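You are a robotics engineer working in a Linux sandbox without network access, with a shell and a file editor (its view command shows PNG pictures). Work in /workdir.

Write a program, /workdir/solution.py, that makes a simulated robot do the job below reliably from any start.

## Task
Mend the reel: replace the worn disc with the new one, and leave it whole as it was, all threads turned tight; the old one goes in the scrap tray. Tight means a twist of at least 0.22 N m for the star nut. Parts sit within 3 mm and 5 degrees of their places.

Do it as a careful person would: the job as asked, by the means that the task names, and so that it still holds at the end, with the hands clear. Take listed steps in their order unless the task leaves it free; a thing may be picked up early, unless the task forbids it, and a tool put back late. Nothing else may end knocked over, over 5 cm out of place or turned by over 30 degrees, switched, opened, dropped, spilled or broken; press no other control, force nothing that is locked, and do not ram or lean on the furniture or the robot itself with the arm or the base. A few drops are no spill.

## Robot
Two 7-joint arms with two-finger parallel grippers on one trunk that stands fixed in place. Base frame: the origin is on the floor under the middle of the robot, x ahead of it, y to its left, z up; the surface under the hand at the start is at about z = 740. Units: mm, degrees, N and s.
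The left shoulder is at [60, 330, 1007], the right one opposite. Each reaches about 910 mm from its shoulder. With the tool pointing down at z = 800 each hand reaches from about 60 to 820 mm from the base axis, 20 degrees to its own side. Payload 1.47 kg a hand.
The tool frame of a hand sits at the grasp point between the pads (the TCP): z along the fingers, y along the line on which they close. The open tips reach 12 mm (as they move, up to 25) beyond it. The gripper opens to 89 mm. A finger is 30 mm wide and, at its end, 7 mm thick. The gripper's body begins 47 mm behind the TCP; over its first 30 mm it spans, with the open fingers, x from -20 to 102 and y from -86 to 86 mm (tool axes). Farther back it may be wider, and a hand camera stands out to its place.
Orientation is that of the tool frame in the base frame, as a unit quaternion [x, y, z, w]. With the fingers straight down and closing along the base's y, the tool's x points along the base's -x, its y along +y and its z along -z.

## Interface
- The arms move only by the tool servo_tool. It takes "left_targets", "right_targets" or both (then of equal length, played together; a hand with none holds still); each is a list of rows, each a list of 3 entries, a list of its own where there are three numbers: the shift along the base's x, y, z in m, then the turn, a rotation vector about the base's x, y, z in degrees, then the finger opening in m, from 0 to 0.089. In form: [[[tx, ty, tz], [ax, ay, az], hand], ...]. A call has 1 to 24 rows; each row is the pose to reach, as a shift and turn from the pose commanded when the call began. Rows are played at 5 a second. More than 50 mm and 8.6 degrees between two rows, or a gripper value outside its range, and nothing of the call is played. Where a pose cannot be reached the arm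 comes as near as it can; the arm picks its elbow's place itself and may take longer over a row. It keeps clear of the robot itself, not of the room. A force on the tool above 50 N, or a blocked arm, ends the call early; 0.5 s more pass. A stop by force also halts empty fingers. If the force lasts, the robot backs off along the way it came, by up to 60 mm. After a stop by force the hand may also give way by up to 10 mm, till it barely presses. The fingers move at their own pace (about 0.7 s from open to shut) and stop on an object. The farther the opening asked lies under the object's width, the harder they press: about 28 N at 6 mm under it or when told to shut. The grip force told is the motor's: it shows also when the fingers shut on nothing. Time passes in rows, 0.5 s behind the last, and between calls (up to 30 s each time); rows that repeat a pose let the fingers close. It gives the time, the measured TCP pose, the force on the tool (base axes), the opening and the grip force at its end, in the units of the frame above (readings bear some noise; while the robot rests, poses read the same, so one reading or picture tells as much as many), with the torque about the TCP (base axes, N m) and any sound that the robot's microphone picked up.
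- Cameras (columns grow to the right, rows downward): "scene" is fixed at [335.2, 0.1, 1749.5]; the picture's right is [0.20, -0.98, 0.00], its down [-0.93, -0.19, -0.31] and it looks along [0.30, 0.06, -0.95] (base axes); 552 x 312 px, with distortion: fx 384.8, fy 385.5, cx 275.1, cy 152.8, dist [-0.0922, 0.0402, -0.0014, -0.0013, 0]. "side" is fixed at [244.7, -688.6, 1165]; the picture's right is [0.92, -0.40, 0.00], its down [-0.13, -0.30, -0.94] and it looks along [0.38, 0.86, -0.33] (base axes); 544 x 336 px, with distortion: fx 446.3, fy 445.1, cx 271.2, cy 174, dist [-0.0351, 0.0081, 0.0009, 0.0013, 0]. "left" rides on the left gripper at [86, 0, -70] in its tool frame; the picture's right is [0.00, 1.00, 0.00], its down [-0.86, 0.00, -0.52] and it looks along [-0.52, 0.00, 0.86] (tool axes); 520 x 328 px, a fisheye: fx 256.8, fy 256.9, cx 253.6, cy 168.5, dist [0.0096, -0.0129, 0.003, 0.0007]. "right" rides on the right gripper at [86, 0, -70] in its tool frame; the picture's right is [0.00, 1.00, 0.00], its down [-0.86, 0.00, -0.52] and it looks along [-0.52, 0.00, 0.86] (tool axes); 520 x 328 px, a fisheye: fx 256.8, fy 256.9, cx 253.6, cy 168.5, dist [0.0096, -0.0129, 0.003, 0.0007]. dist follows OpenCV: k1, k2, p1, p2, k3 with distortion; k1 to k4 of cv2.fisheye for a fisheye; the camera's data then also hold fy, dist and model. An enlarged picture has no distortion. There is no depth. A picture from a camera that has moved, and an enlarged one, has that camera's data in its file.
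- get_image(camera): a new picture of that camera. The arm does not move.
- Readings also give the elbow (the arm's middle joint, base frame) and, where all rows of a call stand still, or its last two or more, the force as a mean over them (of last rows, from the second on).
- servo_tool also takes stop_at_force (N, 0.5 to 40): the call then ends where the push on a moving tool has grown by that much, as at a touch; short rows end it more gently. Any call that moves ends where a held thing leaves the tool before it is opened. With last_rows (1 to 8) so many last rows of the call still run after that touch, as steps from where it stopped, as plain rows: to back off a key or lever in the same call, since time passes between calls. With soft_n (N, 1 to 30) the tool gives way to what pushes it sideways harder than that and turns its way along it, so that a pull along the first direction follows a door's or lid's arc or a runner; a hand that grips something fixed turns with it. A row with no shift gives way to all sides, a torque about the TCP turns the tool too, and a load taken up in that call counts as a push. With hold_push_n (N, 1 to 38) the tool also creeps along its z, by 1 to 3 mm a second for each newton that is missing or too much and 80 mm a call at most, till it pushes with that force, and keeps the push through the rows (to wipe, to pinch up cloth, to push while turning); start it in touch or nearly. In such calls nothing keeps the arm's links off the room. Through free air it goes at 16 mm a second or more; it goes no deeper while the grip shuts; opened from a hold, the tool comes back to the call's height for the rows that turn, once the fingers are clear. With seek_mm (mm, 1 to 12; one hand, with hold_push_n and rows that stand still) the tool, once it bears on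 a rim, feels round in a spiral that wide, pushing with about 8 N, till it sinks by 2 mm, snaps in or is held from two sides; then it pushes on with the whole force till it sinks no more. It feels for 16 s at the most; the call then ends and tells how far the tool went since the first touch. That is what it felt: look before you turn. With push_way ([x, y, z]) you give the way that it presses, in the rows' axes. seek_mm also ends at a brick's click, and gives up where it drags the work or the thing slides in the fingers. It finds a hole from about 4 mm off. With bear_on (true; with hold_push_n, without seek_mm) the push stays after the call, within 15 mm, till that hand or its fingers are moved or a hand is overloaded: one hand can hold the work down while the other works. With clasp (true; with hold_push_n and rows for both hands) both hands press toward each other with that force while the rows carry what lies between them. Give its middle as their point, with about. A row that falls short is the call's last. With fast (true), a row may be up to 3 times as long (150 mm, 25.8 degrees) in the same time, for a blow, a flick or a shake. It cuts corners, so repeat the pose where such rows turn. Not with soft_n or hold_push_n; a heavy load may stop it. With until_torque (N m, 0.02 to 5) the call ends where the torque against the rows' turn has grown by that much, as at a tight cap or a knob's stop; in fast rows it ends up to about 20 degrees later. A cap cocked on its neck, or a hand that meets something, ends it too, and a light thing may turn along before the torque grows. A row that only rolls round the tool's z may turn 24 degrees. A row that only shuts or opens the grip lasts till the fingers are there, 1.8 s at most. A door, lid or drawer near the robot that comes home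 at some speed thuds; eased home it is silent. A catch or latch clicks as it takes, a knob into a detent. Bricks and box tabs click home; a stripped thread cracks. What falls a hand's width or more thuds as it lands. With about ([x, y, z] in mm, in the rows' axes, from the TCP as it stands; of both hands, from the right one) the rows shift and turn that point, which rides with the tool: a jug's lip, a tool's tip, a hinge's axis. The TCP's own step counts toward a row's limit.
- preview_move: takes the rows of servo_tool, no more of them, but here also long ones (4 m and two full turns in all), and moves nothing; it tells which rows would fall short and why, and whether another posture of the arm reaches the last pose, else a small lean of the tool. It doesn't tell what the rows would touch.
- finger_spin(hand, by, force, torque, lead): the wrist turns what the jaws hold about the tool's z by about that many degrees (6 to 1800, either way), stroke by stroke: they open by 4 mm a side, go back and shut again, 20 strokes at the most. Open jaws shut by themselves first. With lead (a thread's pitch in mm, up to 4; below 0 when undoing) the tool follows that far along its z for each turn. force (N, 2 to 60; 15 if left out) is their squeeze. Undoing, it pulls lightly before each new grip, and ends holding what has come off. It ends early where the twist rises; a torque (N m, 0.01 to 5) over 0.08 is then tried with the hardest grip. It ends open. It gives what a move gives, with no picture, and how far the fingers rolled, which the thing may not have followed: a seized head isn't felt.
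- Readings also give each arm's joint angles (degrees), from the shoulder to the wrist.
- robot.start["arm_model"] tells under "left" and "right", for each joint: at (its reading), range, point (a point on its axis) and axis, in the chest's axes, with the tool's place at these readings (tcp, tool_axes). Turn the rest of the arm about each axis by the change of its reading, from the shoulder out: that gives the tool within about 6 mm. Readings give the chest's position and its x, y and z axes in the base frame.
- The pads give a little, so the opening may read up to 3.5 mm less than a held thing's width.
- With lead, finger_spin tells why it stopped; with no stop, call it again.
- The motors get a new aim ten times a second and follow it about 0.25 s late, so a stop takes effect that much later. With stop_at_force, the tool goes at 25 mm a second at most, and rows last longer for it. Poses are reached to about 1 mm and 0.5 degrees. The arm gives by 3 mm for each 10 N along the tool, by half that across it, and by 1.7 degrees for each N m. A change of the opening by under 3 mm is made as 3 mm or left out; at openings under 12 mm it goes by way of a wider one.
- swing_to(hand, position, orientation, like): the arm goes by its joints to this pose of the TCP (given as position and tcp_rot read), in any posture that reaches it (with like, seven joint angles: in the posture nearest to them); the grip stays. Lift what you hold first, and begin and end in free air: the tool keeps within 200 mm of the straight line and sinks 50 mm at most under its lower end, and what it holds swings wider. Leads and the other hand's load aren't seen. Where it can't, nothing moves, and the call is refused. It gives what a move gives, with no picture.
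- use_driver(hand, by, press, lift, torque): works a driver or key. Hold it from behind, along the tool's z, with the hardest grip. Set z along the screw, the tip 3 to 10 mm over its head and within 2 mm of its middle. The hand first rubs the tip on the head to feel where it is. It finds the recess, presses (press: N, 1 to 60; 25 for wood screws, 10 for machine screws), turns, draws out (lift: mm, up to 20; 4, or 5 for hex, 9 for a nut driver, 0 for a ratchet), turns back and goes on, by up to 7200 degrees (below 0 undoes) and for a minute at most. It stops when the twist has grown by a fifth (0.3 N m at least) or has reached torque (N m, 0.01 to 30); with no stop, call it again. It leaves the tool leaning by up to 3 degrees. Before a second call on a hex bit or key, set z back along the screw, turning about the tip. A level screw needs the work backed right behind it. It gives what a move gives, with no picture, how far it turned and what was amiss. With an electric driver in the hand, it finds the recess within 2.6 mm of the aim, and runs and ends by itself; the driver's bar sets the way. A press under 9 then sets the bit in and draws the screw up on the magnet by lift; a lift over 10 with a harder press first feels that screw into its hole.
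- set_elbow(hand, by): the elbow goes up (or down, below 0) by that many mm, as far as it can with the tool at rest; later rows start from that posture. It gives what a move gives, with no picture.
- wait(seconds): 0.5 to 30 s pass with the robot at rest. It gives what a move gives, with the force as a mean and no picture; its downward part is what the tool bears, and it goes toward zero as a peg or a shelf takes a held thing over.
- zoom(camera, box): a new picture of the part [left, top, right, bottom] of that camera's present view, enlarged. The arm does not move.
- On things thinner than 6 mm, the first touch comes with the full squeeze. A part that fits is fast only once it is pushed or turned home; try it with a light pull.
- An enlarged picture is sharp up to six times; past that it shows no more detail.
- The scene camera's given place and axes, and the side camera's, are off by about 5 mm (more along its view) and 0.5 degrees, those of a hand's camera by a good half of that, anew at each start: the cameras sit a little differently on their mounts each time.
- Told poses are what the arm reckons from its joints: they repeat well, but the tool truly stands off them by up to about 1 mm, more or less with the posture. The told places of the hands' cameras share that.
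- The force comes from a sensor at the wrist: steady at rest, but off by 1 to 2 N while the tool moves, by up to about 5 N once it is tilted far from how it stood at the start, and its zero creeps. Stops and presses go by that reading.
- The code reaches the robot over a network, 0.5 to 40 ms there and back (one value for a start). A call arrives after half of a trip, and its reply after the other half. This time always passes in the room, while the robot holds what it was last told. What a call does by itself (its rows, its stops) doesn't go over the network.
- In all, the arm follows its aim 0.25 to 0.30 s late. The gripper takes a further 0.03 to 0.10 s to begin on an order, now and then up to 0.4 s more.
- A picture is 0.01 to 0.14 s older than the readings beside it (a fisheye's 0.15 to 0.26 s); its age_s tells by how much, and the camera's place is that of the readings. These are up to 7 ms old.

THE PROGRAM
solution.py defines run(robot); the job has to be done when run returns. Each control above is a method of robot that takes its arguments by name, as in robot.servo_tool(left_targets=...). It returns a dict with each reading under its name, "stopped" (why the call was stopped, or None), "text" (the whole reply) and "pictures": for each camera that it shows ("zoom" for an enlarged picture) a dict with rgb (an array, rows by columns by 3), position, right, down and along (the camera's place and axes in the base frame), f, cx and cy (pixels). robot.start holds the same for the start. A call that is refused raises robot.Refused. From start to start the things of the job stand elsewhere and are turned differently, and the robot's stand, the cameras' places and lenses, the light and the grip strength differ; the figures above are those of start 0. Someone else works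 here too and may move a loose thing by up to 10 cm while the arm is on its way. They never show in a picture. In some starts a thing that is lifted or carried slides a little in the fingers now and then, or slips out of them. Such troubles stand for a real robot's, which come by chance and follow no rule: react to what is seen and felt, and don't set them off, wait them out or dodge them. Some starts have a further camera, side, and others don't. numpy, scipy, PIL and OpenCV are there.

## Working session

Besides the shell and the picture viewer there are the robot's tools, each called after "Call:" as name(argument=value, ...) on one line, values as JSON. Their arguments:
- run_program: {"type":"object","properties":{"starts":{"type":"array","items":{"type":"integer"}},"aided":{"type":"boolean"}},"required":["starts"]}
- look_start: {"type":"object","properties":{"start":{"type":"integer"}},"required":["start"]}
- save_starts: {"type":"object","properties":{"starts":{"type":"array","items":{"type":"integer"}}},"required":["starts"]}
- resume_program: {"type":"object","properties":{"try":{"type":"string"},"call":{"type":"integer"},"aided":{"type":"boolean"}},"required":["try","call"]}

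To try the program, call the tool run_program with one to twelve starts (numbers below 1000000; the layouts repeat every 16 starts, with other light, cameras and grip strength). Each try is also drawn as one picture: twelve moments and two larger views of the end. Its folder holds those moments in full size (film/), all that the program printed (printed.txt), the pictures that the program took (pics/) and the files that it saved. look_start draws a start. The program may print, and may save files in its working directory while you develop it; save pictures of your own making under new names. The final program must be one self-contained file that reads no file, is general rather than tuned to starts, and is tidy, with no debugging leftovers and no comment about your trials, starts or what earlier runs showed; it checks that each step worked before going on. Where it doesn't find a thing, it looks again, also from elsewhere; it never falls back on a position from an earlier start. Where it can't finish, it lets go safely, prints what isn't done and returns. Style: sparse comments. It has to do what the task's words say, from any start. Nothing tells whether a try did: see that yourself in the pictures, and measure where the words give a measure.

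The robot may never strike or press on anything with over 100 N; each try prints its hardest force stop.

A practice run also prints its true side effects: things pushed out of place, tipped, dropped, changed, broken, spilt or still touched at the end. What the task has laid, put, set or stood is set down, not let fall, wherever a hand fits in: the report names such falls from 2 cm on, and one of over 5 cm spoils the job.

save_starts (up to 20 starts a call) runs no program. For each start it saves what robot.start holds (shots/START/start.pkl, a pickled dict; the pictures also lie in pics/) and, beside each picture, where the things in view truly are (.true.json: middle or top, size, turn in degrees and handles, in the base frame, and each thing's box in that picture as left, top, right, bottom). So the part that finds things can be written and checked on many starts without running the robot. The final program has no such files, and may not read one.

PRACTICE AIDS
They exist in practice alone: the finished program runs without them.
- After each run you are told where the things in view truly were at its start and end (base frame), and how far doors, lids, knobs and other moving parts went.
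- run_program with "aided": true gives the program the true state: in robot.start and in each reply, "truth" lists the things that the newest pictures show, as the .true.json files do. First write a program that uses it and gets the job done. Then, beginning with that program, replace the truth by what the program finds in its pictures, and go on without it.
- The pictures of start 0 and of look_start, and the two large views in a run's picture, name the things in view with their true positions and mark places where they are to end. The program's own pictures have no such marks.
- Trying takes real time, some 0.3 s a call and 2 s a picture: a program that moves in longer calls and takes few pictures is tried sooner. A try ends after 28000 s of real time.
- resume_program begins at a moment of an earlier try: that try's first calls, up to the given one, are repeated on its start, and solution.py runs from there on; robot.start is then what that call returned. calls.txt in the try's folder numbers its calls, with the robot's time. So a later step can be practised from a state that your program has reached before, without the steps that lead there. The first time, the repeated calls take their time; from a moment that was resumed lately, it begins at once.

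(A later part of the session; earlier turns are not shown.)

Call:
run_program(starts=[0,11], aided=true)

```text
start 0: the program ran to its end; ended at 27 s after 32 calls; force stops 0; side effects: none; picture: runs/005_start0/film.png
truly, at the start (base frame, mm): new disc middle [604.0, -8.0, 744.0], turned 118.0 degrees; reel spool middle [590.0, 150.0, 802.0], turned -90.0 degrees; reel crank middle [590.0, 136.0, 835.0], turned -90.0 degrees; spring collar middle [590.0, 150.0, 836.0], turned -90.0 degrees; star nut middle [590.0, 150.0, 847.0], turned -90.0 degrees; worn disc middle [590.0, 150.0, 780.0], turned -90.0 degrees; scrap tray top [658.0, -152.0, 744.0], turned -81.0 degrees; scrap tray middle [658.0, -152.0, 752.0], turned -81.0 degrees
truly, at the end (base frame, mm): new disc middle [604.0, -8.0, 744.0], turned 118.0 degrees; reel spool middle [590.0, 150.0, 802.0], turned -90.0 degrees; reel crank middle [590.0, 136.0, 835.0], turned -90.0 degrees; spring collar middle [590.0, 150.0, 836.0], turned -90.0 degrees; star nut middle [590.0, 150.0, 847.0], turned -90.0 degrees; worn disc middle [590.0, 150.0, 780.0], turned -90.0 degrees; scrap tray top [658.0, -152.0, 744.0], turned -81.0 degrees; leaflet middle [914.0, 153.0, 873.0], turned -94.0 degrees; scrap tray middle [658.0, -152.0, 752.0], turned -81.0 degrees
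 98.8, 7.4, 62.6, -76.3]
[590.  150.8 930. ] [-0.1 -0.5 -0.7] [ 0.16 -0.   -0.16] [35.9, 19.9, -19.8, 98.8, 7.4, 62.6, -76.3]
[590.  151.2 930. ] [-0.4 -0.1  0.6] [ 0.16 -0.   -0.16] [35.9, 19.7, -19.9, 98.8, 7.3, 62.7, -76.4]
[590. 152. 930.] [-0.5 -0.9  0.4] [ 0.16 -0.   -0.16] [35.9, 19.8, -19.8, 98.8, 7.3, 62.7, -76.4]
[590.  151.5 930. ] [-0.5 -0.4  0.4] [ 0.16 -0.   -0.16] [35.9, 19.8, -19.8, 98.8, 7.3, 62.7, -76.4]
[590. 151. 930.] [-0.5  0.1  0.4] [ 0.16 -0.   -0.16] [35.9, 19.8, -19.8, 98.8, 7.3, 62.7, -76.4]
[590.  150.5 930. ] [-0.1 -0.5  0.4] [ 0.16 -0.   -0.16] [35.9, 19.9, -19.8, 98.7, 7.4, 62.8, -76.3]
[590. 150. 930.] [-0.1  0.1  0.4] [ 0.16 -0.   -0.16] [35.9, 19.8, -19.8, 98.7, 7.4, 62.8, -76.3]
[590.  149.5 930. ] [-0.1 -0.3  0.4] [ 0.16 -0.   -0.16] [36.0, 19.9, -19.8, 98.6, 7.4, 62.8, -76.2]
[590. 149. 930.] [-0.1  0.4  0.3] [ 0.16 -0.   -0.16] [35.9, 19.9, -19.8, 98.6, 7.4, 62.8, -76.2]
[590. 150. 930.] [-0.1 -0.7  0.4] [ 0.16 -0.   -0.16] [35.9, 19.9, -19.8, 98.6, 7.4, 62.8, -76.2]
[590.3 150.  930. ] [-0.4 -0.7  0.3] [ 0.16 -0.   -0.16] [36.0, 19.9, -19.8, 98.6, 7.4, 62.8, -76.2]
[590.6 150.  930. ] [ 0.4 -0.3  0.4] [ 0.16 -0.   -0.16] [35.8, 20.1, -19.7, 98.3, 7.4, 62.9, -76.3]
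[591. 150. 930.] [-0.1 -0.3  0.3] [ 0.16 -0.   -0.16] [35.9, 20.1, -19.7, 98.3, 7.4, 62.9, -76.3]
[590.5 150.  930. ] [ 0.4 -0.3  0.4] [ 0.16 -0.   -0.16] [35.9, 20.1, -19.7, 98.3, 7.4, 62.9, -76.3]
[590. 150. 930.] [-0.3  0.3  0.4] [ 0.16 -0.   -0.16] [35.9, 19.8, -19.8, 98.7, 7.3, 62.7, -76.3]
[589.5 150.  930. ] [0.3 0.3 0.4] [ 0.16 -0.   -0.16] [35.9, 19.8, -19.8, 98.7, 7.3, 62.8, -76.3]
[590. 150. 930.] [-0.2  0.3  0.4] [ 0.16 -0.   -0.16] [35.9, 19.8, -19.8, 98.7, 7.3, 62.8, -76.3]
[590. 150. 925.] [ 0.1  0.3 -0.1] [ 0.16 -0.   -0.16] [35.8, 20.2, -19.6, 99.1, 7.5, 62.0, -76.3]
[590. 150. 920.] [0.2 0.2 0.4] [ 0.16 -0.   -0.16] [35.7, 20.5, -19.5, 99.5, 7.6, 61.3, -76.4]
[590. 150. 910.] [-0.5  0.   0.7] [ 0.16 -0.   -0.16] [35.6, 20.9, -19.3, 100.5, 7.8, 59.9, -76.5]
[590. 150. 900.] [ 0.1 -0.3  0.2] [ 0.08  0.08 -0.16] [35.4, 21.7, -19.1, 101.2, 8.1, 58.6, -76.7]
[590. 150. 910.] [-0.4  0.1 -0.6] [ 0.16 -0.   -0.16] [35.4, 21.0, -19.1, 100.6, 7.7, 59.8, -76.5]
[590. 150. 930.] [-0.5  0.5 -0.5] [ 0.16 -0.   -0.16] [35.3, 19.7, -19.1, 98.9, 7.1, 62.6, -76.1]
[590. 150. 900.] [-0.4 -0.2  0.1] [ 0.08  0.08 -0.16] [34.9, 21.5, -18.4, 101.3, 7.7, 58.5, -76.5]
[590. 150. 930.] [-0.2  0.5 -1.3] [ 0.16 -0.   -0.16] [34.8, 19.8, -18.5, 98.9, 6.8, 62.5, -76.0]

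start 11: the program ran to its end; ended at 27 s after 32 calls; force stops 0; side effects: none; picture: runs/005_start11/film.png
truly, at the start (base frame, mm): new disc middle [770.0, -57.0, 744.0], turned -179.0 degrees; reel spool middle [690.0, 150.0, 802.0], turned -90.0 degrees; reel crank middle [690.0, 136.0, 835.0], turned -90.0 degrees; spring collar middle [690.0, 150.0, 836.0], turned -90.0 degrees; star nut middle [690.0, 150.0, 847.0], turned -90.0 degrees; worn disc middle [690.0, 150.0, 780.0], turned -90.0 degrees; scrap tray top [612.0, -79.0, 744.0], turned -61.0 degrees; scrap tray middle [612.0, -79.0, 752.0], turned -61.0 degrees
truly, at the end (base frame, mm): new disc middle [770.0, -57.0, 744.0], turned -179.0 degrees; reel spool middle [690.0, 150.0, 802.0], turned -90.0 degrees; reel crank middle [690.0, 136.0, 835.0], turned -90.0 degrees; spring collar middle [690.0, 150.0, 836.0], turned -90.0 degrees; star nut middle [690.0, 150.0, 847.0], turned -90.0 degrees; worn disc middle [690.0, 150.0, 780.0], turned -90.0 degrees; scrap tray top [612.0, -79.0, 744.0], turned -61.0 degrees; scrap tray middle [612.0, -79.0, 752.0], turned -61.0 degrees; leaflet middle [987.0, 24.0, 873.0], turned -80.0 degrees
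0.2] [0.24 0.08 0.32] [38.9, 46.1, -39.8, 64.9, 27.9, 78.1, -87.0]
[690.  150.8 930. ] [-0.1 -0.1 -0.3] [0.24 0.08 0.32] [38.9, 46.1, -39.8, 64.9, 27.9, 78.1, -87.0]
[690.  151.2 930. ] [-0.1 -0.5 -0.3] [0.24 0.08 0.32] [38.9, 46.1, -39.8, 64.9, 27.9, 78.1, -87.0]
[690. 152. 930.] [ 0.1 -0.2 -0.3] [0.24 0.08 0.4 ] [38.9, 46.1, -39.8, 65.0, 27.9, 78.1, -87.1]
[690.  151.5 930. ] [ 0.1  0.2 -0.2] [0.24 0.08 0.32] [38.9, 46.1, -39.8, 65.0, 27.9, 78.1, -87.1]
[690. 151. 930.] [-0.1 -0.6 -0.2] [0.24 0.08 0.32] [38.9, 46.1, -39.7, 64.9, 27.9, 78.1, -87.0]
[690.  150.5 930. ] [-0.1  0.1 -0.3] [0.24 0.08 0.32] [38.9, 46.1, -39.8, 64.9, 27.9, 78.1, -87.0]
[690. 150. 930.] [-0.2 -0.4 -0.3] [0.24 0.08 0.32] [39.0, 46.1, -39.7, 64.8, 27.9, 78.1, -86.9]
[690.  149.5 930. ] [-0.1  0.4 -0.2] [0.24 0.08 0.32] [38.9, 46.1, -39.7, 64.8, 27.9, 78.1, -86.9]
[690. 149. 930.] [-0.2 -0.2  0.2] [0.24 0.08 0.32] [39.0, 46.2, -39.7, 64.7, 27.9, 78.2, -86.8]
[690. 150. 930.] [-0.2  0.1  0. ] [0.24 0.08 0.4 ] [38.9, 46.1, -39.7, 64.8, 27.9, 78.1, -86.9]
[690.3 150.  930. ] [-0.6 -0.1  0.1] [0.24 0.08 0.32] [38.9, 46.1, -39.7, 64.8, 27.9, 78.1, -86.9]
[690.6 150.  930. ] [ 0.  -0.4 -0.3] [0.24 0.08 0.32] [38.7, 46.4, -39.6, 64.4, 27.9, 78.3, -86.8]
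[691. 150. 930.] [-0.3 -0.4  0. ] [0.24 0.08 0.32] [38.7, 46.4, -39.6, 64.4, 27.9, 78.3, -86.8]
[690.5 150.  930. ] [ 0.2 -0.4  0. ] [0.24 0.08 0.32] [38.7, 46.4, -39.6, 64.4, 27.9, 78.3, -86.8]
[690. 150. 930.] [-0.1 -0.3  0.2] [ 0.16 -0.    0.32] [38.9, 46.1, -39.7, 64.8, 27.8, 78.1, -86.9]
[689.5 150.  930. ] [ 0.4 -0.3 -0.1] [0.24 0.08 0.32] [38.9, 46.1, -39.6, 64.8, 27.8, 78.1, -86.9]
[690. 150. 930.] [-0.1 -0.3  0. ] [0.24 0.08 0.32] [38.9, 46.1, -39.6, 64.8, 27.8, 78.1, -86.9]
[690. 150. 925.] [ 0.  -0.3 -0.4] [0.24 0.08 0.32] [39.0, 46.3, -39.5, 65.4, 27.9, 77.4, -87.0]
[690. 150. 920.] [ 0.  -0.1  0. ] [0.24 0.08 0.32] [39.0, 46.4, -39.3, 66.0, 28.0, 76.8, -87.1]
[690. 150. 910.] [ 0.6 -0.3  0.7] [ 0.16 -0.    0.32] [39.2, 46.7, -39.0, 67.0, 28.1, 75.4, -87.3]
[690. 150. 900.] [-0.4  0.2 -0.1] [0.24 0.08 0.32] [39.4, 46.9, -38.7, 68.5, 28.2, 73.8, -87.5]
[690. 150. 910.] [0.4 0.  0.1] [0.24 0.08 0.32] [39.0, 46.6, -38.7, 67.1, 27.8, 75.2, -87.1]
[690. 150. 930.] [-0.5 -0.2 -0.7] [0.24 0.08 0.32] [38.5, 45.7, -38.6, 65.1, 27.0, 77.8, -86.5]
[690. 150. 900.] [-0.7  0.1  0. ] [0.24 0.08 0.32] [40.1, 47.3, -39.9, 68.5, 29.2, 74.2, -87.9]
[690. 150. 930.] [-0.3  0.5 -0.3] [ 0.08 -0.08  0.32] [39.1, 46.0, -39.8, 65.2, 28.0, 77.8, -87.1]
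```

```bash
cd /workdir; ls -d runs/*; ls -l --time-style=full-iso runs/*/printed.txt
```

```text
runs/002_start0
runs/003_start0
runs/004_start0
runs/005_start0
runs/005_start11
-rw-r--r-- 1 agent agent 2079 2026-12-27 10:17:03.397384173 +0000 runs/002_start0/printed.txt
-rw-r--r-- 1 agent agent 6351 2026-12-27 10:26:15.929359359 +0000 runs/003_start0/printed.txt
-rw-r--r-- 1 agent agent 1418 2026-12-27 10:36:04.393332932 +0000 runs/004_start0/printed.txt
-rw-r--r-- 1 agent agent 3072 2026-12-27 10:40:43.042258744 +0000 runs/005_start0/printed.txt
-rw-r--r-- 1 agent agent 3018 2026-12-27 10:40:45.130892104 +0000 runs/005_start11/printed.txt
```

```bash
cd /workdir; cat > dev/base2.py <<'EOF'
import numpy as np, cv2
from scipy.spatial.transform import Rotation as Rot
DOWN = Rot.from_quat([0,1,0,0])
def ori(yaw, lean=(0,0)):
    return Rot.from_rotvec([lean[0],lean[1],0],degrees=True)*Rot.from_euler('z',yaw,degrees=True)*DOWN
def tip(w): return 12+np.sqrt(55**2-(w/2-9.03)**2)-42.04
class Arm:
    def __init__(s, robot, name):
        s.r=robot; s.n=name; s.last=robot.start; s.open=89.
        s.aim=s.p; s.aimR=s.R
        x=s.R.apply([-1,0,0]); s.yaw=np.degrees(np.arctan2(x[1],x[0])); 
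        s.yaw+=360*round((s.j7+140-s.yaw)/360); s.lean=np.zeros(2)
    p=property(lambda s: np.array(s.last[s.n+'_position'],float))
    R=property(lambda s: Rot.from_quat(s.last[s.n+'_tcp_rot']))
    j7=property(lambda s: s.last[s.n+'_joint angles'][6])
    F=property(lambda s: np.array(s.last.get(s.n+'_mean force',s.last[s.n+'_ft_force']),float))
    M=property(lambda s: np.array(s.last[s.n+'_moment'],float))
    w=property(lambda s: s.last[s.n+'_width'])
    def play(s, poses, **kw):
        for k in range(0,len(poses),24):
            part=poses[k:k+24]
            rows=[[list((p-s.aim)/1000),list((ori(y,l)*s.aimR.inv()).as_rotvec(degrees=True)),o/1000] for p,y,l,o in part]
            s.last=s.r.servo_tool(**{s.n+'_targets':rows}, **kw)
            p,y,l,o=part[-1]; s.open=o
            if s.last['stopped'] or 'hold_push_n' in kw or 'soft_n' in kw:
                s.sync()
                if s.last['stopped']: return False
            else:
                s.yaw,s.lean=y,np.array(l); s.aimR=ori(y,l)
                s.aim=p+0.25*(s.p-p) if np.linalg.norm(s.F)<3 else p
        return True
    def sync(s):
        s.aim=s.p; s.aimR=s.R
        x=s.R.apply([-1,0,0]); y=np.degrees(np.arctan2(x[1],x[0])); s.yaw=y+360*round((s.j7+160-y)/360)
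    def path(s,start,p=None,yaw=None,lean=None,open=None,step=45,roll=8):
        p0,y0,l0,o0=start
        p=p0 if p is None else np.array(p,float); yaw=y0 if yaw is None else yaw
        lean=l0 if lean is None else np.array(lean,float); open=o0 if open is None else open
        n=int(max(1,np.ceil(np.linalg.norm(p-p0)/step),np.ceil((abs(yaw-y0)/roll+np.linalg.norm(lean-l0)/8))))
        return [(p0+(p-p0)*i/n,y0+(yaw-y0)*i/n,l0+(lean-l0)*i/n,open) for i in range(1,n+1)]
    def go(s,p=None,yaw=None,lean=None,open=None,step=45,roll=8,hold=0,**kw):
        ps=s.path((s.aim,s.yaw,s.lean,s.open),p,yaw,lean,open,step,roll)
        return s.play(ps+ps[-1:]*hold,**kw)
    def roll(s,yaw,rate=23,**kw): return s.go(yaw=yaw,roll=rate,**kw)
    def z(s,z,**kw): return s.go([s.aim[0],s.aim[1],z],**kw)
    def show(s,tag):
        r=s.last
        std={'stopped','text','clock','chest position','chest axes','truth','pictures'}
        ex={k[:25]:v for k,v in r.items() if k not in std and not k.startswith('left') and not k.startswith('right') and not k.startswith('stopped')}
        print(tag,r.get('clock'),s.p,'yaw %.1f'%s.yaw,'F',s.F,'M',s.M,'w',s.w,r[s.n+'_finger_force'],'j7',s.j7,(r['stopped'] or '')[:110],ex or '')
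def project(pic,P):
    P=np.atleast_2d(P)-pic['position']
    c=np.stack([P@pic['right'],P@pic['down'],P@pic['along']],1)
    f=pic['f']; fy=pic.get('fy',f); d=pic.get('dist')
    x=c[:,0]/c[:,2]; y=c[:,1]/c[:,2]
    if pic.get('model')=='fisheye':
        r=np.hypot(c[:,0],c[:,1])+1e-9; t=np.arctan2(r,c[:,2])
        td=t*(1+d[0]*t**2+d[1]*t**4+d[2]*t**6+d[3]*t**8)
        x=td*c[:,0]/r; y=td*c[:,1]/r
    elif d is not None and pic.get('model')=='radial':
        r2=x*x+y*y; k=1+d[0]*r2+d[1]*r2**2+d[4]*r2**3
        x,y=x*k+2*d[2]*x*y+d[3]*(r2+2*x*x), y*k+d[2]*(r2+2*y*y)+2*d[3]*x*y
    return np.stack([f*x+pic['cx'],fy*y+pic['cy']],1)
import pickle
_n=[0]
def zoom_at(arm,P,half_mm,tag=''):
    pic=dict(arm.r.start['pictures'][arm.n]) if not hasattr(arm,'lens') else dict(arm.lens)
    R=arm.R
    pic.update(position=arm.p+R.apply([86,0,-70]),right=R.apply([0,1,0]),down=R.apply([-.8555,0,-.5178]),along=R.apply([-.5178,0,.8555]))
    u,v=project(pic,P)[0]; half=max(20,pic['f']*half_mm/np.linalg.norm(P-pic['position']))
    r=arm.r.zoom(camera=arm.n,box=[int(max(0,u-half)),int(max(0,v-half)),int(min(520,u+half)),int(min(328,v+half))])
    _n[0]+=1
    pickle.dump(dict(pic=r['pictures']['zoom'],p=arm.p,q=arm.R.as_quat(),w=arm.w,truth=r.get('truth'),P=np.array(P),clock=arm.last['clock']),open('z%03d_%s.pkl'%(_n[0],tag),'wb'))
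    return r
def T(r,name):
    l=[t for t in r.get('truth',[]) if t['name']==name and 'centre' in t]
    return l[0] if l else None
def truth(r,*names):
    for n in names:
        t=T(r,n)
        if t: print('   ',t['name'],t.get('centre'),t.get('yaw'),t.get('tilt'),t['foot_top_z'])
EOF
cat dev/base2.py > solution.py; cat >> solution.py <<'EOF'
PARTS={'star nut':(33,841,13),'spring collar':(22,831,10),'reel crank':(22,819,12),'reel spool':(54,785,34),'worn disc':(38,776,9)}
def run(robot):
    L=Arm(robot,'left'); R=Arm(robot,'right')
    c=np.array(T(robot.start,'star nut')['centre'][:2])
    R.go([350,-380,1050])
    L.go([*c,930],yaw=30,open=55)
    for yaw in (30,90,180,270):
        L.roll(yaw,hold=1); zoom_at(L,np.array([*c,850]),30,'cal')
    L.roll(30)
    z0=843+tip(33)
    L.z(z0,open=46)
    for k in range(12):
        z=z0+k*300/360
        L.go([*c,z]); L.go(open=24); L.show('grip')
        if k==0:
            L.roll(60,rate=5); L.show('first')
        L.roll(330); L.show('turned')
        if k>=5:
            L.go([*c,z+0.83+2],hold=2); L.show('pull')
            if L.F[2]>-3: break
            L.go([*c,z+0.83])
        L.go(open=46); L.roll(30)
    truth(zoom_at(L,L.p+[0,0,-15],30,'nut_off'),'star nut')
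    L.z(900); L.roll(90)
    spots={'star nut':[c[0]-120,c[1]+90],'spring collar':[c[0]-120,c[1]+170],'reel crank':[c[0]-200,c[1]+170],'reel spool':[c[0]-30,c[1]+190],'worn disc':[c[0]-200,c[1]+20]}
    for name,(w,foot,h) in PARTS.items():
        lift=2 if name!='reel spool' else 10
        if name!='star nut':
            L.go([*c,930],open=w+16); zoom_at(L,np.array([*c,840]),45,'stack')
            L.go([*c,foot+lift+tip(w)],hold=1); L.go(open=w-9); L.show('grip '+name)
            zoom_at(L,L.p+[0,0,-15],35,'seat_'+name)
            L.z(865+lift+tip(w),step=10); L.show('lifted')
        truth(zoom_at(L,L.p+[0,0,-15],35,'held_'+name),name)
        s=spots[name]
        L.go([*s,L.aim[2]]); L.z(745+lift+tip(w)); L.z(730+lift+tip(w),step=1.5,stop_at_force=3); L.show('set')
        L.go(open=w+16); L.z(830); truth(zoom_at(L,np.array([*s,745]),45 if name!='reel crank' else 75,'table_'+name),name)
        L.z(930)
    L.go([*c,930]); zoom_at(L,np.array([*c,840]),45,'bare')
    L.go([*c,900]); zoom_at(L,np.array([*c,850]),15,'bare')
    L.go([c[0]-60,c[1],890],yaw=0,lean=(0,-35)); zoom_at(L,np.array([*c,820]),55,'bare')
EOF
```

```text
(no output)
```

Call:
run_program(starts=[0,7,14], aided=true)

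```text
start 0: the program ran to its end; ended at 131 s after 115 calls; force stops 14, the hardest at 72 N; side effects: none; picture: runs/006_start0/film.png
truly, at the start (base frame, mm): new disc middle [604.0, -8.0, 744.0], turned 118.0 degrees; reel spool middle [590.0, 150.0, 802.0], turned -90.0 degrees; reel crank middle [590.0, 136.0, 835.0], turned -90.0 degrees; spring collar middle [590.0, 150.0, 836.0], turned -90.0 degrees; star nut middle [590.0, 150.0, 847.0], turned -90.0 degrees; worn disc middle [590.0, 150.0, 780.0], turned -90.0 degrees; scrap tray top [658.0, -152.0, 744.0], turned -81.0 degrees; scrap tray middle [658.0, -152.0, 752.0], turned -81.0 degrees
truly, at the end (base frame, mm): new disc middle [604.0, -8.0, 744.0], turned 118.0 degrees; reel spool middle [590.0, 150.0, 802.0], turned -78.0 degrees; reel crank middle [588.0, 136.0, 835.0], turned -101.0 degrees; spring collar middle [590.0, 150.0, 837.0], turned -100.0 degrees; star nut middle [590.0, 150.0, 852.0], turned 46.0 degrees; worn disc middle [590.0, 150.0, 780.0], turned -89.0 degrees; scrap tray top [658.0, -152.0, 744.0], turned -81.0 degrees; scrap tray middle [658.0, -152.0, 752.0], turned -81.0 degrees; leaflet middle [914.0, 153.0, 873.0], turned -94.0 degrees
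; the commanded pose now li {'stops so far': '6, the hardest at 52 N'}
    spring collar [590.0, 150.0, 837.0] -90.0 4 [831.0, 842.0]
grip reel crank 92.6 [590.  150.  845.8] yaw 88.9 F [-0.01 -0.35 -0.17] M [ 0.07  0.04 -0.01] w 32.4 28.3 j7 -90.9  {'stops so far': '6, the hardest at 52 N'}
lifted 94.1 [590.  150.9 857.8] yaw 88.9 F [ 3.8  0.  -2. ] M [-0.01  0.02 -0.02] w 32.8 27.4 j7 -89.6 stopped in row 5 (left hand): the force on the tool passed its limit at 50 N (the readings are from after the  {'stops so far': '7, the hardest at 52 N'}
    reel crank [590.0, 136.0, 835.0] -90.0 4 [815.0, 854.0]
set 97.0 [589.9 149.9 843.8] yaw 88.4 F [-3.   0.   1.3] M [0.09 0.   0.01] w 32.4 28.3 j7 -90.5 stopped in row 2 (left hand): the force on the tool changed by as much as was asked; the commanded pose now li {'stops so far': '9, the hardest at 59 N'}
    reel crank [587.0, 136.0, 835.0] -102.0 4 [815.0, 854.0]
grip reel spool 104.5 [590.3 149.8 816.8] yaw 88.4 F [-0.4  -0.54 -0.21] M [ 0.11 -0.02 -0.02] w 53.4 22.8 j7 -91.5  {'stops so far': '9, the hardest at 59 N'}
lifted 106.4 [594.  153.2 844.5] yaw 88.5 F [12.  -1.3 -4.5] M [ 0.07 -0.16  0.02] w 44.5 5.6 j7 -89.3 stopped in row 7 (left hand): the force on the tool passed its limit at 72 N (the readings are from after the  {'stops so far': '10, the hardest at 72 N'}
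    reel spool [590.0, 150.0, 805.0] -76.0 2 [787.0, 823.0]
set 109.4 [576.  233.  787.6] yaw 87.6 F [ 0.3 -0.7 -0.5] M [0.15 0.04 0.  ] w 45.2 0.1 j7 -105.1 stopped in row 2 (left hand): the force on the tool changed by as much as was asked; the commanded pose now li {'stops so far': '10, the hardest at 72 N'}
    reel spool [590.0, 151.0, 802.0] -74.0 0 [785.0, 819.0]
grip worn disc 118.0 [590.1 150.3 812.1] yaw 87.9 F [-1.3  1.9  2.5] M [0.08 0.09 0.  ] w 51.9 27.5 j7 -91.3  {'stops so far': '11, the hardest at 72 N'}
lifted 119.8 [589.7 150.3 840.7] yaw 87.9 F [ 4.6  0.8 -4.1] M [ 0.02  0.18 -0.01] w 51.9 27.9 j7 -89.3 stopped in row 6 (left hand): the force on the tool passed its limit at 50 N (the readings are from after the  {'stops so far': '12, the hardest at 72 N'}
    worn disc [590.0, 150.0, 780.0] -89.0 0 [776.0, 785.0]
set 122.6 [590.1 150.2 835. ] yaw 87.7 F [ 0.3 -0.2 -0.2] M [ 0.1   0.06 -0.01] w 51.9 28.2 j7 -89.4 stopped in row 3 (left hand): the force on the tool changed by as much as was asked; the commanded pose now li {'stops so far': '14, the hardest at 72 N'}
    worn disc [590.0, 150.0, 780.0] -89.0 0 [776.0, 785.0]

start 7: the program ran to its end; ended at 134 s after 115 calls; force stops 15, the hardest at 73 N; side effects: none; picture: runs/006_start7/film.png
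truly, at the start (base frame, mm): new disc middle [673.0, -109.0, 744.0], turned 85.0 degrees; reel spool middle [640.0, 100.0, 802.0], turned -90.0 degrees; reel crank middle [640.0, 86.0, 835.0], turned -90.0 degrees; spring collar middle [640.0, 100.0, 836.0], turned -90.0 degrees; star nut middle [640.0, 100.0, 847.0], turned -90.0 degrees; scrap tray top [559.0, -123.0, 744.0], turned 178.0 degrees; scrap tray middle [559.0, -123.0, 752.0], turned 178.0 degrees
truly, at the end (base frame, mm): new disc middle [673.0, -109.0, 744.0], turned 85.0 degrees; reel spool middle [640.0, 100.0, 802.0], turned 66.0 degrees; reel crank middle [654.0, 100.0, 835.0], turned 1.0 degrees; spring collar middle [640.0, 100.0, 837.0], turned -12.0 degrees; star nut middle [640.0, 100.0, 852.0], turned 27.0 degrees; worn disc middle [640.0, 100.0, 780.0], turned -24.0 degrees; scrap tray top [559.0, -123.0, 744.0], turned 178.0 degrees; scrap tray middle [559.0, -123.0, 752.0], turned 178.0 degrees; leaflet middle [862.0, 141.0, 873.0], turned -100.0 degrees
llar [640.0, 100.0, 837.0] -94.0 4 [831.0, 842.0]
set 87.2 [639.6 100.8 864.4] yaw 88.9 F [-0.6  0.4 -0.8] M [-0.01 -0.11  0.  ] w 32.9 27.6 j7 -93.9 stopped in row 2 (left hand): the force on the tool changed by as much as was asked; the commanded pose now li {'stops so far': '6, the hardest at 73 N'}
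    spring collar [640.0, 100.0, 837.0] -94.0 4 [831.0, 842.0]
grip reel crank 93.9 [639.6 100.2 846. ] yaw 88.9 F [-1.61  0.29  0.81] M [-0.02  0.03  0.02] w 32.5 27.9 j7 -93.9  {'stops so far': '6, the hardest at 73 N'}
lifted 95.5 [639.9 101.6 869.8] yaw 88.9 F [ 14.2  -1.7 -34.3] M [-0.02 -0.28  0.02] w 32.9 27.9 j7 -92.3  {'stops so far': '6, the hardest at 73 N'}
    reel crank [639.0, 86.0, 835.0] -93.0 4 [815.0, 854.0]
set 98.3 [639.6 101.1 861.4] yaw 88.7 F [-3.9  1.   0.6] M [ 0.01 -0.02  0.  ] w 32.9 28.0 j7 -92.9 stopped in row 2 (left hand): the force on the tool changed by as much as was asked; the commanded pose now li {'stops so far': '8, the hardest at 73 N'}
    reel crank [639.0, 86.0, 835.0] -93.0 4 [815.0, 854.0]
grip reel spool 106.0 [639.8 100.3 816.5] yaw 88.7 F [0.18 0.07 0.17] M [-0.02  0.03  0.01] w 53.6 24.6 j7 -93.8  {'stops so far': '8, the hardest at 73 N'}
lifted 108.0 [641.3 102.9 842.3] yaw 88.8 F [14.9 -2.7 -4.3] M [-0.22  1.25  0.02] w 50.7 19.6 j7 -92.0 stopped in row 8 (left hand): the force on the tool passed its limit at 58 N (the readings are from after the  {'stops so far': '9, the hardest at 73 N'}
    reel spool [640.0, 100.0, 806.0] -83.0 2 [788.0, 824.0]
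set 111.2 [642.5 110.8 846.8] yaw 86.9 F [1.9 0.6 0.8] M [-0.02  0.01  0.01] w 44.5 0.1 j7 -95.7 stopped in row 2 (left hand): the force on the tool changed by as much as was asked; the commanded pose now li {'stops so far': '11, the hardest at 73 N'}
    reel spool [640.0, 100.0, 802.0] 66.0 1 [784.0, 820.0]
grip worn disc 118.8 [639.7  98.4 852.1] yaw 86.6 F [-1.6  0.5  5.3] M [-0.06  0.   -0.02] w 32.5 17.4 j7 -93.3  {'stops so far': '12, the hardest at 73 N'}
lifted 120.3 [639.8  99.5 862.8] yaw 86.8 F [ 1.5 -0.2  0.6] M [0.02 0.04 0.  ] w 32.9 14.7 j7 -92.5 stopped in row 5 (left hand): the force on the tool passed its limit at 50 N (the readings are from after the  {'stops so far': '13, the hardest at 73 N'}
set 123.9 [639.4  98.5 851.6] yaw 86.7 F [0.  0.1 0. ] M [-0.03  0.    0.01] w 32.5 15.7 j7 -92.5 stopped in row 4 (left hand): the force on the tool changed by as much as was asked; the commanded pose now li {'stops so far': '15, the hardest at 73 N'}

start 14: the program ran to its end; ended at 167 s after 129 calls; force stops 0; side effects: none; picture: runs/006_start14/film.png
truly, at the start (base frame, mm): new disc middle [631.0, 30.0, 744.0], turned 103.0 degrees; reel spool middle [640.0, 200.0, 802.0], turned -90.0 degrees; reel crank middle [640.0, 186.0, 835.0], turned -90.0 degrees; spring collar middle [640.0, 200.0, 836.0], turned -90.0 degrees; star nut middle [640.0, 200.0, 847.0], turned -90.0 degrees; worn disc middle [640.0, 200.0, 780.0], turned -90.0 degrees; scrap tray top [583.0, -89.0, 744.0], turned -114.0 degrees; scrap tray middle [583.0, -89.0, 752.0], turned -114.0 degrees
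truly, at the end (base frame, mm): new disc middle [631.0, 30.0, 744.0], turned 103.0 degrees; reel spool middle [610.0, 390.0, 757.0], turned -90.0 degrees; reel crank middle [440.0, 356.0, 756.0], turned -90.0 degrees; spring collar middle [520.0, 370.0, 745.0], turned -90.0 degrees; star nut middle [521.0, 290.0, 746.0], turned -90.0 degrees; worn disc middle [441.0, 220.0, 744.0], turned -90.0 degrees; scrap tray top [583.0, -89.0, 744.0], turned -114.0 degrees; leaflet middle [893.0, 159.0, 873.0], turned -84.0 degrees; scrap tray middle [583.0, -89.0, 752.0], turned -114.0 degrees
 [521.1 290.3 766.8] yaw 90.2 F [0.1 0.  0. ] M [ 0.    0.01 -0.01] w 32.4 22.6 j7 -123.1 stopped in row 6 (left hand): the force on the tool changed by as much as was asked; the commanded pose now li 
    star nut [521.0, 290.0, 746.0] -90.0 0 [740.0, 753.0]
grip spring collar 107.7 [639.7 199.9 857.4] yaw 90.2 F [ 0.41  0.02 -0.04] M [ 0.02  0.07 -0.01] w 22.1 22.6 j7 -105.1  
lifted 109.0 [639.4 200.3 892.4] yaw 90.2 F [ 0.3  0.  -0.3] M [ 0.01  0.06 -0.01] w 22.1 22.8 j7 -103.5  
    spring collar [640.0, 201.0, 871.0] -90.0 0 [866.0, 876.0]
set 113.5 [520.  370.  766.9] yaw 90.0 F [-0.1 -0.3  0.1] M [ 0.05 -0.01  0.  ] w 22.1 21.8 j7 -131.9 stopped in row 6 (left hand): the force on the tool changed by as much as was asked; the commanded pose now li 
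    spring collar [520.0, 370.0, 745.0] -90.0 0 [740.0, 750.0]
grip reel crank 120.1 [640.  199.9 845.8] yaw 90.0 F [-0.24  0.21  0.03] M [-0.02  0.07  0.  ] w 22.1 22.4 j7 -105.4  
lifted 121.6 [639.8 200.4 891.9] yaw 90.0 F [ 0.2  0.  -0.7] M [ 0.02  0.02 -0.01] w 22.1 21.9 j7 -103.3  
    reel crank [640.0, 186.0, 881.0] -90.0 3 [862.0, 900.0]
set 127.8 [440.1 369.9 767. ] yaw 90.0 F [-0.1  0.   0.4] M [ 0.01  0.01 -0.01] w 22.1 22.3 j7 -131.2 stopped in row 6 (left hand): the force on the tool changed by as much as was asked; the commanded pose now li 
    reel crank [440.0, 356.0, 756.0] -90.0 1 [739.0, 773.0]
grip reel spool 135.6 [639.8 200.  816.8] yaw 90.0 F [-0.14  0.08 -0.1 ] M [-0.02 -0.02 -0.01] w 53.6 27.8 j7 -105.7  
lifted 138.0 [639.6 200.5 897.9] yaw 90.0 F [ 0.6 -0.2 -1.1] M [0.02 0.09 0.  ] w 53.6 27.4 j7 -102.6  
    reel spool [640.0, 201.0, 883.0] -90.0 0 [866.0, 900.0]
set 142.7 [610.1 390.1 772. ] yaw 89.8 F [ 0.2  0.3 -0.1] M [-0.01  0.06 -0.01] w 53.6 27.0 j7 -128.7 stopped in row 6 (left hand): the force on the tool changed by as much as was asked; the commanded pose now li 
    reel spool [610.0, 390.0, 757.0] -90.0 0 [740.0, 774.0]
grip worn disc 150.3 [640.1 200.1 805.4] yaw 89.8 F [-2.79  0.11  7.55] M [0.   0.19 0.  ] w 38.0 22.3 j7 -106.0  
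lifted 152.7 [640.1 200.  891.6] yaw 89.8 F [ 0.3  0.4 -0.6] M [-0.05  0.05 -0.01] w 38.0 22.2 j7 -102.6  
    worn disc [640.0, 200.0, 867.0] -90.0 0 [862.0, 871.0]
set 156.4 [440.7 219.7 770.2] yaw 89.8 F [-0.1 -0.2 -0.5] M [ 0.04 -0.02  0.  ] w 38.0 23.1 j7 -110.8 stopped in row 2 (left hand): the force on the tool changed by as much as was asked; the commanded pose now li 
    worn disc [441.0, 220.0, 744.0] -90.0 0 [740.0, 749.0]
```

```bash
cd /workdir; ls runs/006_start0; cat runs/006_start0/printed.txt
```

```text
calls.txt
film
film.png
pics
printed.txt
solution.py
z001_cal.pkl
z002_cal.pkl
z003_cal.pkl
z004_cal.pkl
z005_nut_off.pkl
z006_held_star nut.pkl
z007_table_star nut.pkl
z008_stack.pkl
z009_seat_spring collar.pkl
z010_held_spring collar.pkl
z011_table_spring collar.pkl
z012_stack.pkl
z013_seat_reel crank.pkl
z014_held_reel crank.pkl
z015_table_reel crank.pkl
z016_stack.pkl
z017_seat_reel spool.pkl
z018_held_reel spool.pkl
z019_table_reel spool.pkl
z020_stack.pkl
z021_seat_worn disc.pkl
z022_held_worn disc.pkl
z023_table_worn disc.pkl
z024_bare.pkl
z025_bare.pkl
z026_bare.pkl
grip 15.0 [589.9 149.7 867.6] yaw 30.0 F [ 0.13 -0.44 -0.06] M [ 0.15  0.01 -0.04] w 32.8 22.6 j7 -145.0  
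first 16.8 [590.  149.6 867.6] yaw 60.0 F [-0.3  0.  -0.5] M [ 0.05 -0.04 -0.06] w 32.8 22.5 j7 -117.2  
turned 19.7 [590.  150.3 867.9] yaw 330.0 F [-1.9 -0.7  2. ] M [ 0.24 -0.04 -0.03] w 32.8 22.5 j7 132.4  
grip 26.2 [590.1 150.  868.6] yaw 30.0 F [-0.03 -0.85 -0.2 ] M [ 0.1  -0.05  0.  ] w 32.8 27.6 j7 -145.4  
turned 29.6 [590.  150.1 869. ] yaw 330.0 F [-0.6  0.   2.6] M [ 0.05  0.01 -0.05] w 32.8 27.5 j7 132.4  
grip 35.5 [590.6 150.3 868.9] yaw 30.0 F [ 0.63 -0.59 -0.14] M [ 0.09  0.06 -0.03] w 32.8 22.9 j7 -145.5  
turned 38.9 [590.3 149.9 869.3] yaw 330.0 F [ 0.2 -0.4 -0.2] M [0.02 0.02 0.  ] w 32.8 22.6 j7 132.1  
grip 45.1 [590.  150.1 869.8] yaw 30.0 F [ 0.19 -0.06 -0.33] M [ 0.    0.06 -0.02] w 33.1 22.0 j7 -145.3  
turned 48.4 [590.  150.1 870.2] yaw 330.0 F [-1.   0.   0.7] M [ 0.09  0.03 -0.04] w 33.1 23.0 j7 132.1  
grip 55.0 [590.  149.9 871.3] yaw 30.0 F [ 0.22 -0.68 -0.26] M [ 0.04 -0.03 -0.02] w 32.8 27.5 j7 -145.8  
turned 58.4 [590.3 150.1 871.8] yaw 330.0 F [-0.2  0.   2. ] M [ 0.07  0.05 -0.04] w 32.8 27.8 j7 132.1  
grip 64.4 [589.7 149.7 872. ] yaw 30.0 F [ 0.72 -0.87 -0.2 ] M [ 0.03  0.02 -0.03] w 33.1 22.5 j7 -145.5  
turned 67.7 [589.5 150.2 872.4] yaw 330.0 F [ 0.1 -0.4  1.3] M [ 0.1   0.06 -0.01] w 33.1 23.4 j7 132.2  
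pull 68.9 [589.6 150.2 872.4] yaw 330.0 F [ 1.2  -0.52 -2.06] M [0.08 0.01 0.01] w 33.1 23.1 j7 132.1  
    star nut [590.0, 150.0, 852.0] -90.0 0 [846.0, 859.0]
    star nut [590.0, 150.0, 852.0] 30.0 0 [845.0, 858.0]
set 75.6 [593.2 154.6 883.8] yaw 89.5 F [ 0.  -0.2  0.3] M [ 0.06  0.   -0.02] w 24.2 0.0 j7 -90.1 stopped in row 3 (left hand): the force on the tool changed by as much as was asked; the commanded pose now li {'stops so far': '3, the hardest at 52 N'}
    star nut [590.0, 150.0, 852.0] 35.0 0 [845.0, 858.0]
grip spring collar 81.8 [590.  150.2 858.1] yaw 89.5 F [ 1.46 -0.56 -0.4 ] M [ 0.05 -0.06  0.03] w 33.5 28.2 j7 -90.6  {'stops so far': '3, the hardest at 52 N'}
lifted 83.3 [590.1 150.6 870.7] yaw 89.6 F [ 2.   0.1 -0.4] M [ 0.09 -0.06 -0.02] w 32.8 27.7 j7 -89.4 stopped in row 4 (left hand): the force on the tool passed its limit at 50 N (the readings are from after the  {'stops so far': '4, the hardest at 52 N'}
    spring collar [590.0, 150.0, 837.0] -90.0 4 [831.0, 842.0]
set 86.1 [590.  150.8 858.4] yaw 88.9 F [-1.5  0.3  0.3] M [ 0.05 -0.07 -0.01] w 32.8 27.8 j7 -90.8 stopped in row 2 (left hand): the force on the tool changed by as much as was asked; the commanded pose now li {'stops so far': '6, the hardest at 52 N'}
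    spring collar [590.0, 150.0, 837.0] -90.0 4 [831.0, 842.0]
grip reel crank 92.6 [590.  150.  845.8] yaw 88.9 F [-0.01 -0.35 -0.17] M [ 0.07  0.04 -0.01] w 32.4 28.3 j7 -90.9  {'stops so far': '6, the hardest at 52 N'}
lifted 94.1 [590.  150.9 857.8] yaw 88.9 F [ 3.8  0.  -2. ] M [-0.01  0.02 -0.02] w 32.8 27.4 j7 -89.6 stopped in row 5 (left hand): the force on the tool passed its limit at 50 N (the readings are from after the  {'stops so far': '7, the hardest at 52 N'}
    reel crank [590.0, 136.0, 835.0] -90.0 4 [815.0, 854.0]
set 97.0 [589.9 149.9 843.8] yaw 88.4 F [-3.   0.   1.3] M [0.09 0.   0.01] w 32.4 28.3 j7 -90.5 stopped in row 2 (left hand): the force on the tool changed by as much as was asked; the commanded pose now li {'stops so far': '9, the hardest at 59 N'}
    reel crank [587.0, 136.0, 835.0] -102.0 4 [815.0, 854.0]
grip reel spool 104.5 [590.3 149.8 816.8] yaw 88.4 F [-0.4  -0.54 -0.21] M [ 0.11 -0.02 -0.02] w 53.4 22.8 j7 -91.5  {'stops so far': '9, the hardest at 59 N'}
lifted 106.4 [594.  153.2 844.5] yaw 88.5 F [12.  -1.3 -4.5] M [ 0.07 -0.16  0.02] w 44.5 5.6 j7 -89.3 stopped in row 7 (left hand): the force on the tool passed its limit at 72 N (the readings are from after the  {'stops so far': '10, the hardest at 72 N'}
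    reel spool [590.0, 150.0, 805.0] -76.0 2 [787.0, 823.0]
set 109.4 [576.  233.  787.6] yaw 87.6 F [ 0.3 -0.7 -0.5] M [0.15 0.04 0.  ] w 45.2 0.1 j7 -105.1 stopped in row 2 (left hand): the force on the tool changed by as much as was asked; the commanded pose now li {'stops so far': '10, the hardest at 72 N'}
    reel spool [590.0, 151.0, 802.0] -74.0 0 [785.0, 819.0]
grip worn disc 118.0 [590.1 150.3 812.1] yaw 87.9 F [-1.3  1.9  2.5] M [0.08 0.09 0.  ] w 51.9 27.5 j7 -91.3  {'stops so far': '11, the hardest at 72 N'}
lifted 119.8 [589.7 150.3 840.7] yaw 87.9 F [ 4.6  0.8 -4.1] M [ 0.02  0.18 -0.01] w 51.9 27.9 j7 -89.3 stopped in row 6 (left hand): the force on the tool passed its limit at 50 N (the readings are from after the  {'stops so far': '12, the hardest at 72 N'}
    worn disc [590.0, 150.0, 780.0] -89.0 0 [776.0, 785.0]
set 122.6 [590.1 150.2 835. ] yaw 87.7 F [ 0.3 -0.2 -0.2] M [ 0.1   0.06 -0.01] w 51.9 28.2 j7 -89.4 stopped in row 3 (left hand): the force on the tool changed by as much as was asked; the commanded pose now li {'stops so far': '14, the hardest at 72 N'}
    worn disc [590.0, 150.0, 780.0] -89.0 0 [776.0, 785.0]
```

```bash
cd /workdir; head -32 runs/006_start14/printed.txt | tail -16| cut -c1-150; cat > dev/pm.py <<'EOF'
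import sys,pickle,numpy as np
from PIL import Image, ImageDraw
def pm(files,out,cols,size):
    M=Image.new('RGB',(size*cols,size*((len(files)+cols-1)//cols)))
    for k,f in enumerate(files):
        i=Image.fromarray(pickle.load(open(f,'rb'))['pic']['rgb']); s=size/max(i.size)
        M.paste(i.resize((int(i.width*s),int(i.height*s)),Image.LANCZOS),((k%cols)*size,(k//cols)*size))
        ImageDraw.Draw(M).text(((k%cols)*size+2,(k//cols)*size+2),f.replace('runs/','')[:-4],fill=(255,255,0))
    M.save(out)
if __name__=='__main__': pm(sys.argv[4:],sys.argv[1],int(sys.argv[2]),int(sys.argv[3]))
EOF
python3 dev/pm.py v.png 6 260 runs/006_start14/z00[3-9]*pkl runs/006_start14/z01*pkl runs/006_start14/z02[0-3]*pkl; python3 dev/pm.py v2.png 3 520 runs/006_start14/z02[4-6]*pkl
```

```text
pull 80.4 [639.8 199.9 872.8] yaw 330.0 F [ 1.05 -0.01 -3.97] M [ 0.04  0.02 -0.01] w 33.1 27.3 j7 126.4  
grip 87.1 [640.3 200.  873.2] yaw 30.0 F [ 0.67 -0.4  -0.48] M [-0.01  0.03 -0.01] w 32.4 22.3 j7 -161.6  
turned 90.4 [640.2 200.  873.2] yaw 330.0 F [-0.3 -0.8 -0.2] M [ 0.1  -0.04 -0.01] w 32.4 22.3 j7 126.6  
pull 91.6 [639.9 200.2 876.7] yaw 330.0 F [-0.12 -0.23 -0.67] M [ 0.04 -0.03 -0.01] w 32.4 22.2 j7 126.5  
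    star nut [640.0, 200.0, 857.0] 150.0 1 [850.0, 864.0]
    star nut [640.0, 200.0, 880.0] -90.0 0 [873.0, 886.0]
set 100.2 [521.1 290.3 766.8] yaw 90.2 F [0.1 0.  0. ] M [ 0.    0.01 -0.01] w 32.4 22.6 j7 -123.1 stopped in row 6 (left hand): the force on the tool
    star nut [521.0, 290.0, 746.0] -90.0 0 [740.0, 753.0]
grip spring collar 107.7 [639.7 199.9 857.4] yaw 90.2 F [ 0.41  0.02 -0.04] M [ 0.02  0.07 -0.01] w 22.1 22.6 j7 -105.1  
lifted 109.0 [639.4 200.3 892.4] yaw 90.2 F [ 0.3  0.  -0.3] M [ 0.01  0.06 -0.01] w 22.1 22.8 j7 -103.5  
    spring collar [640.0, 201.0, 871.0] -90.0 0 [866.0, 876.0]
set 113.5 [520.  370.  766.9] yaw 90.0 F [-0.1 -0.3  0.1] M [ 0.05 -0.01  0.  ] w 22.1 21.8 j7 -131.9 stopped in row 6 (left hand): the force on the t
    spring collar [520.0, 370.0, 745.0] -90.0 0 [740.0, 750.0]
grip reel crank 120.1 [640.  199.9 845.8] yaw 90.0 F [-0.24  0.21  0.03] M [-0.02  0.07  0.  ] w 22.1 22.4 j7 -105.4  
lifted 121.6 [639.8 200.4 891.9] yaw 90.0 F [ 0.2  0.  -0.7] M [ 0.02  0.02 -0.01] w 22.1 21.9 j7 -103.3  
    reel crank [640.0, 186.0, 881.0] -90.0 3 [862.0, 900.0]
```

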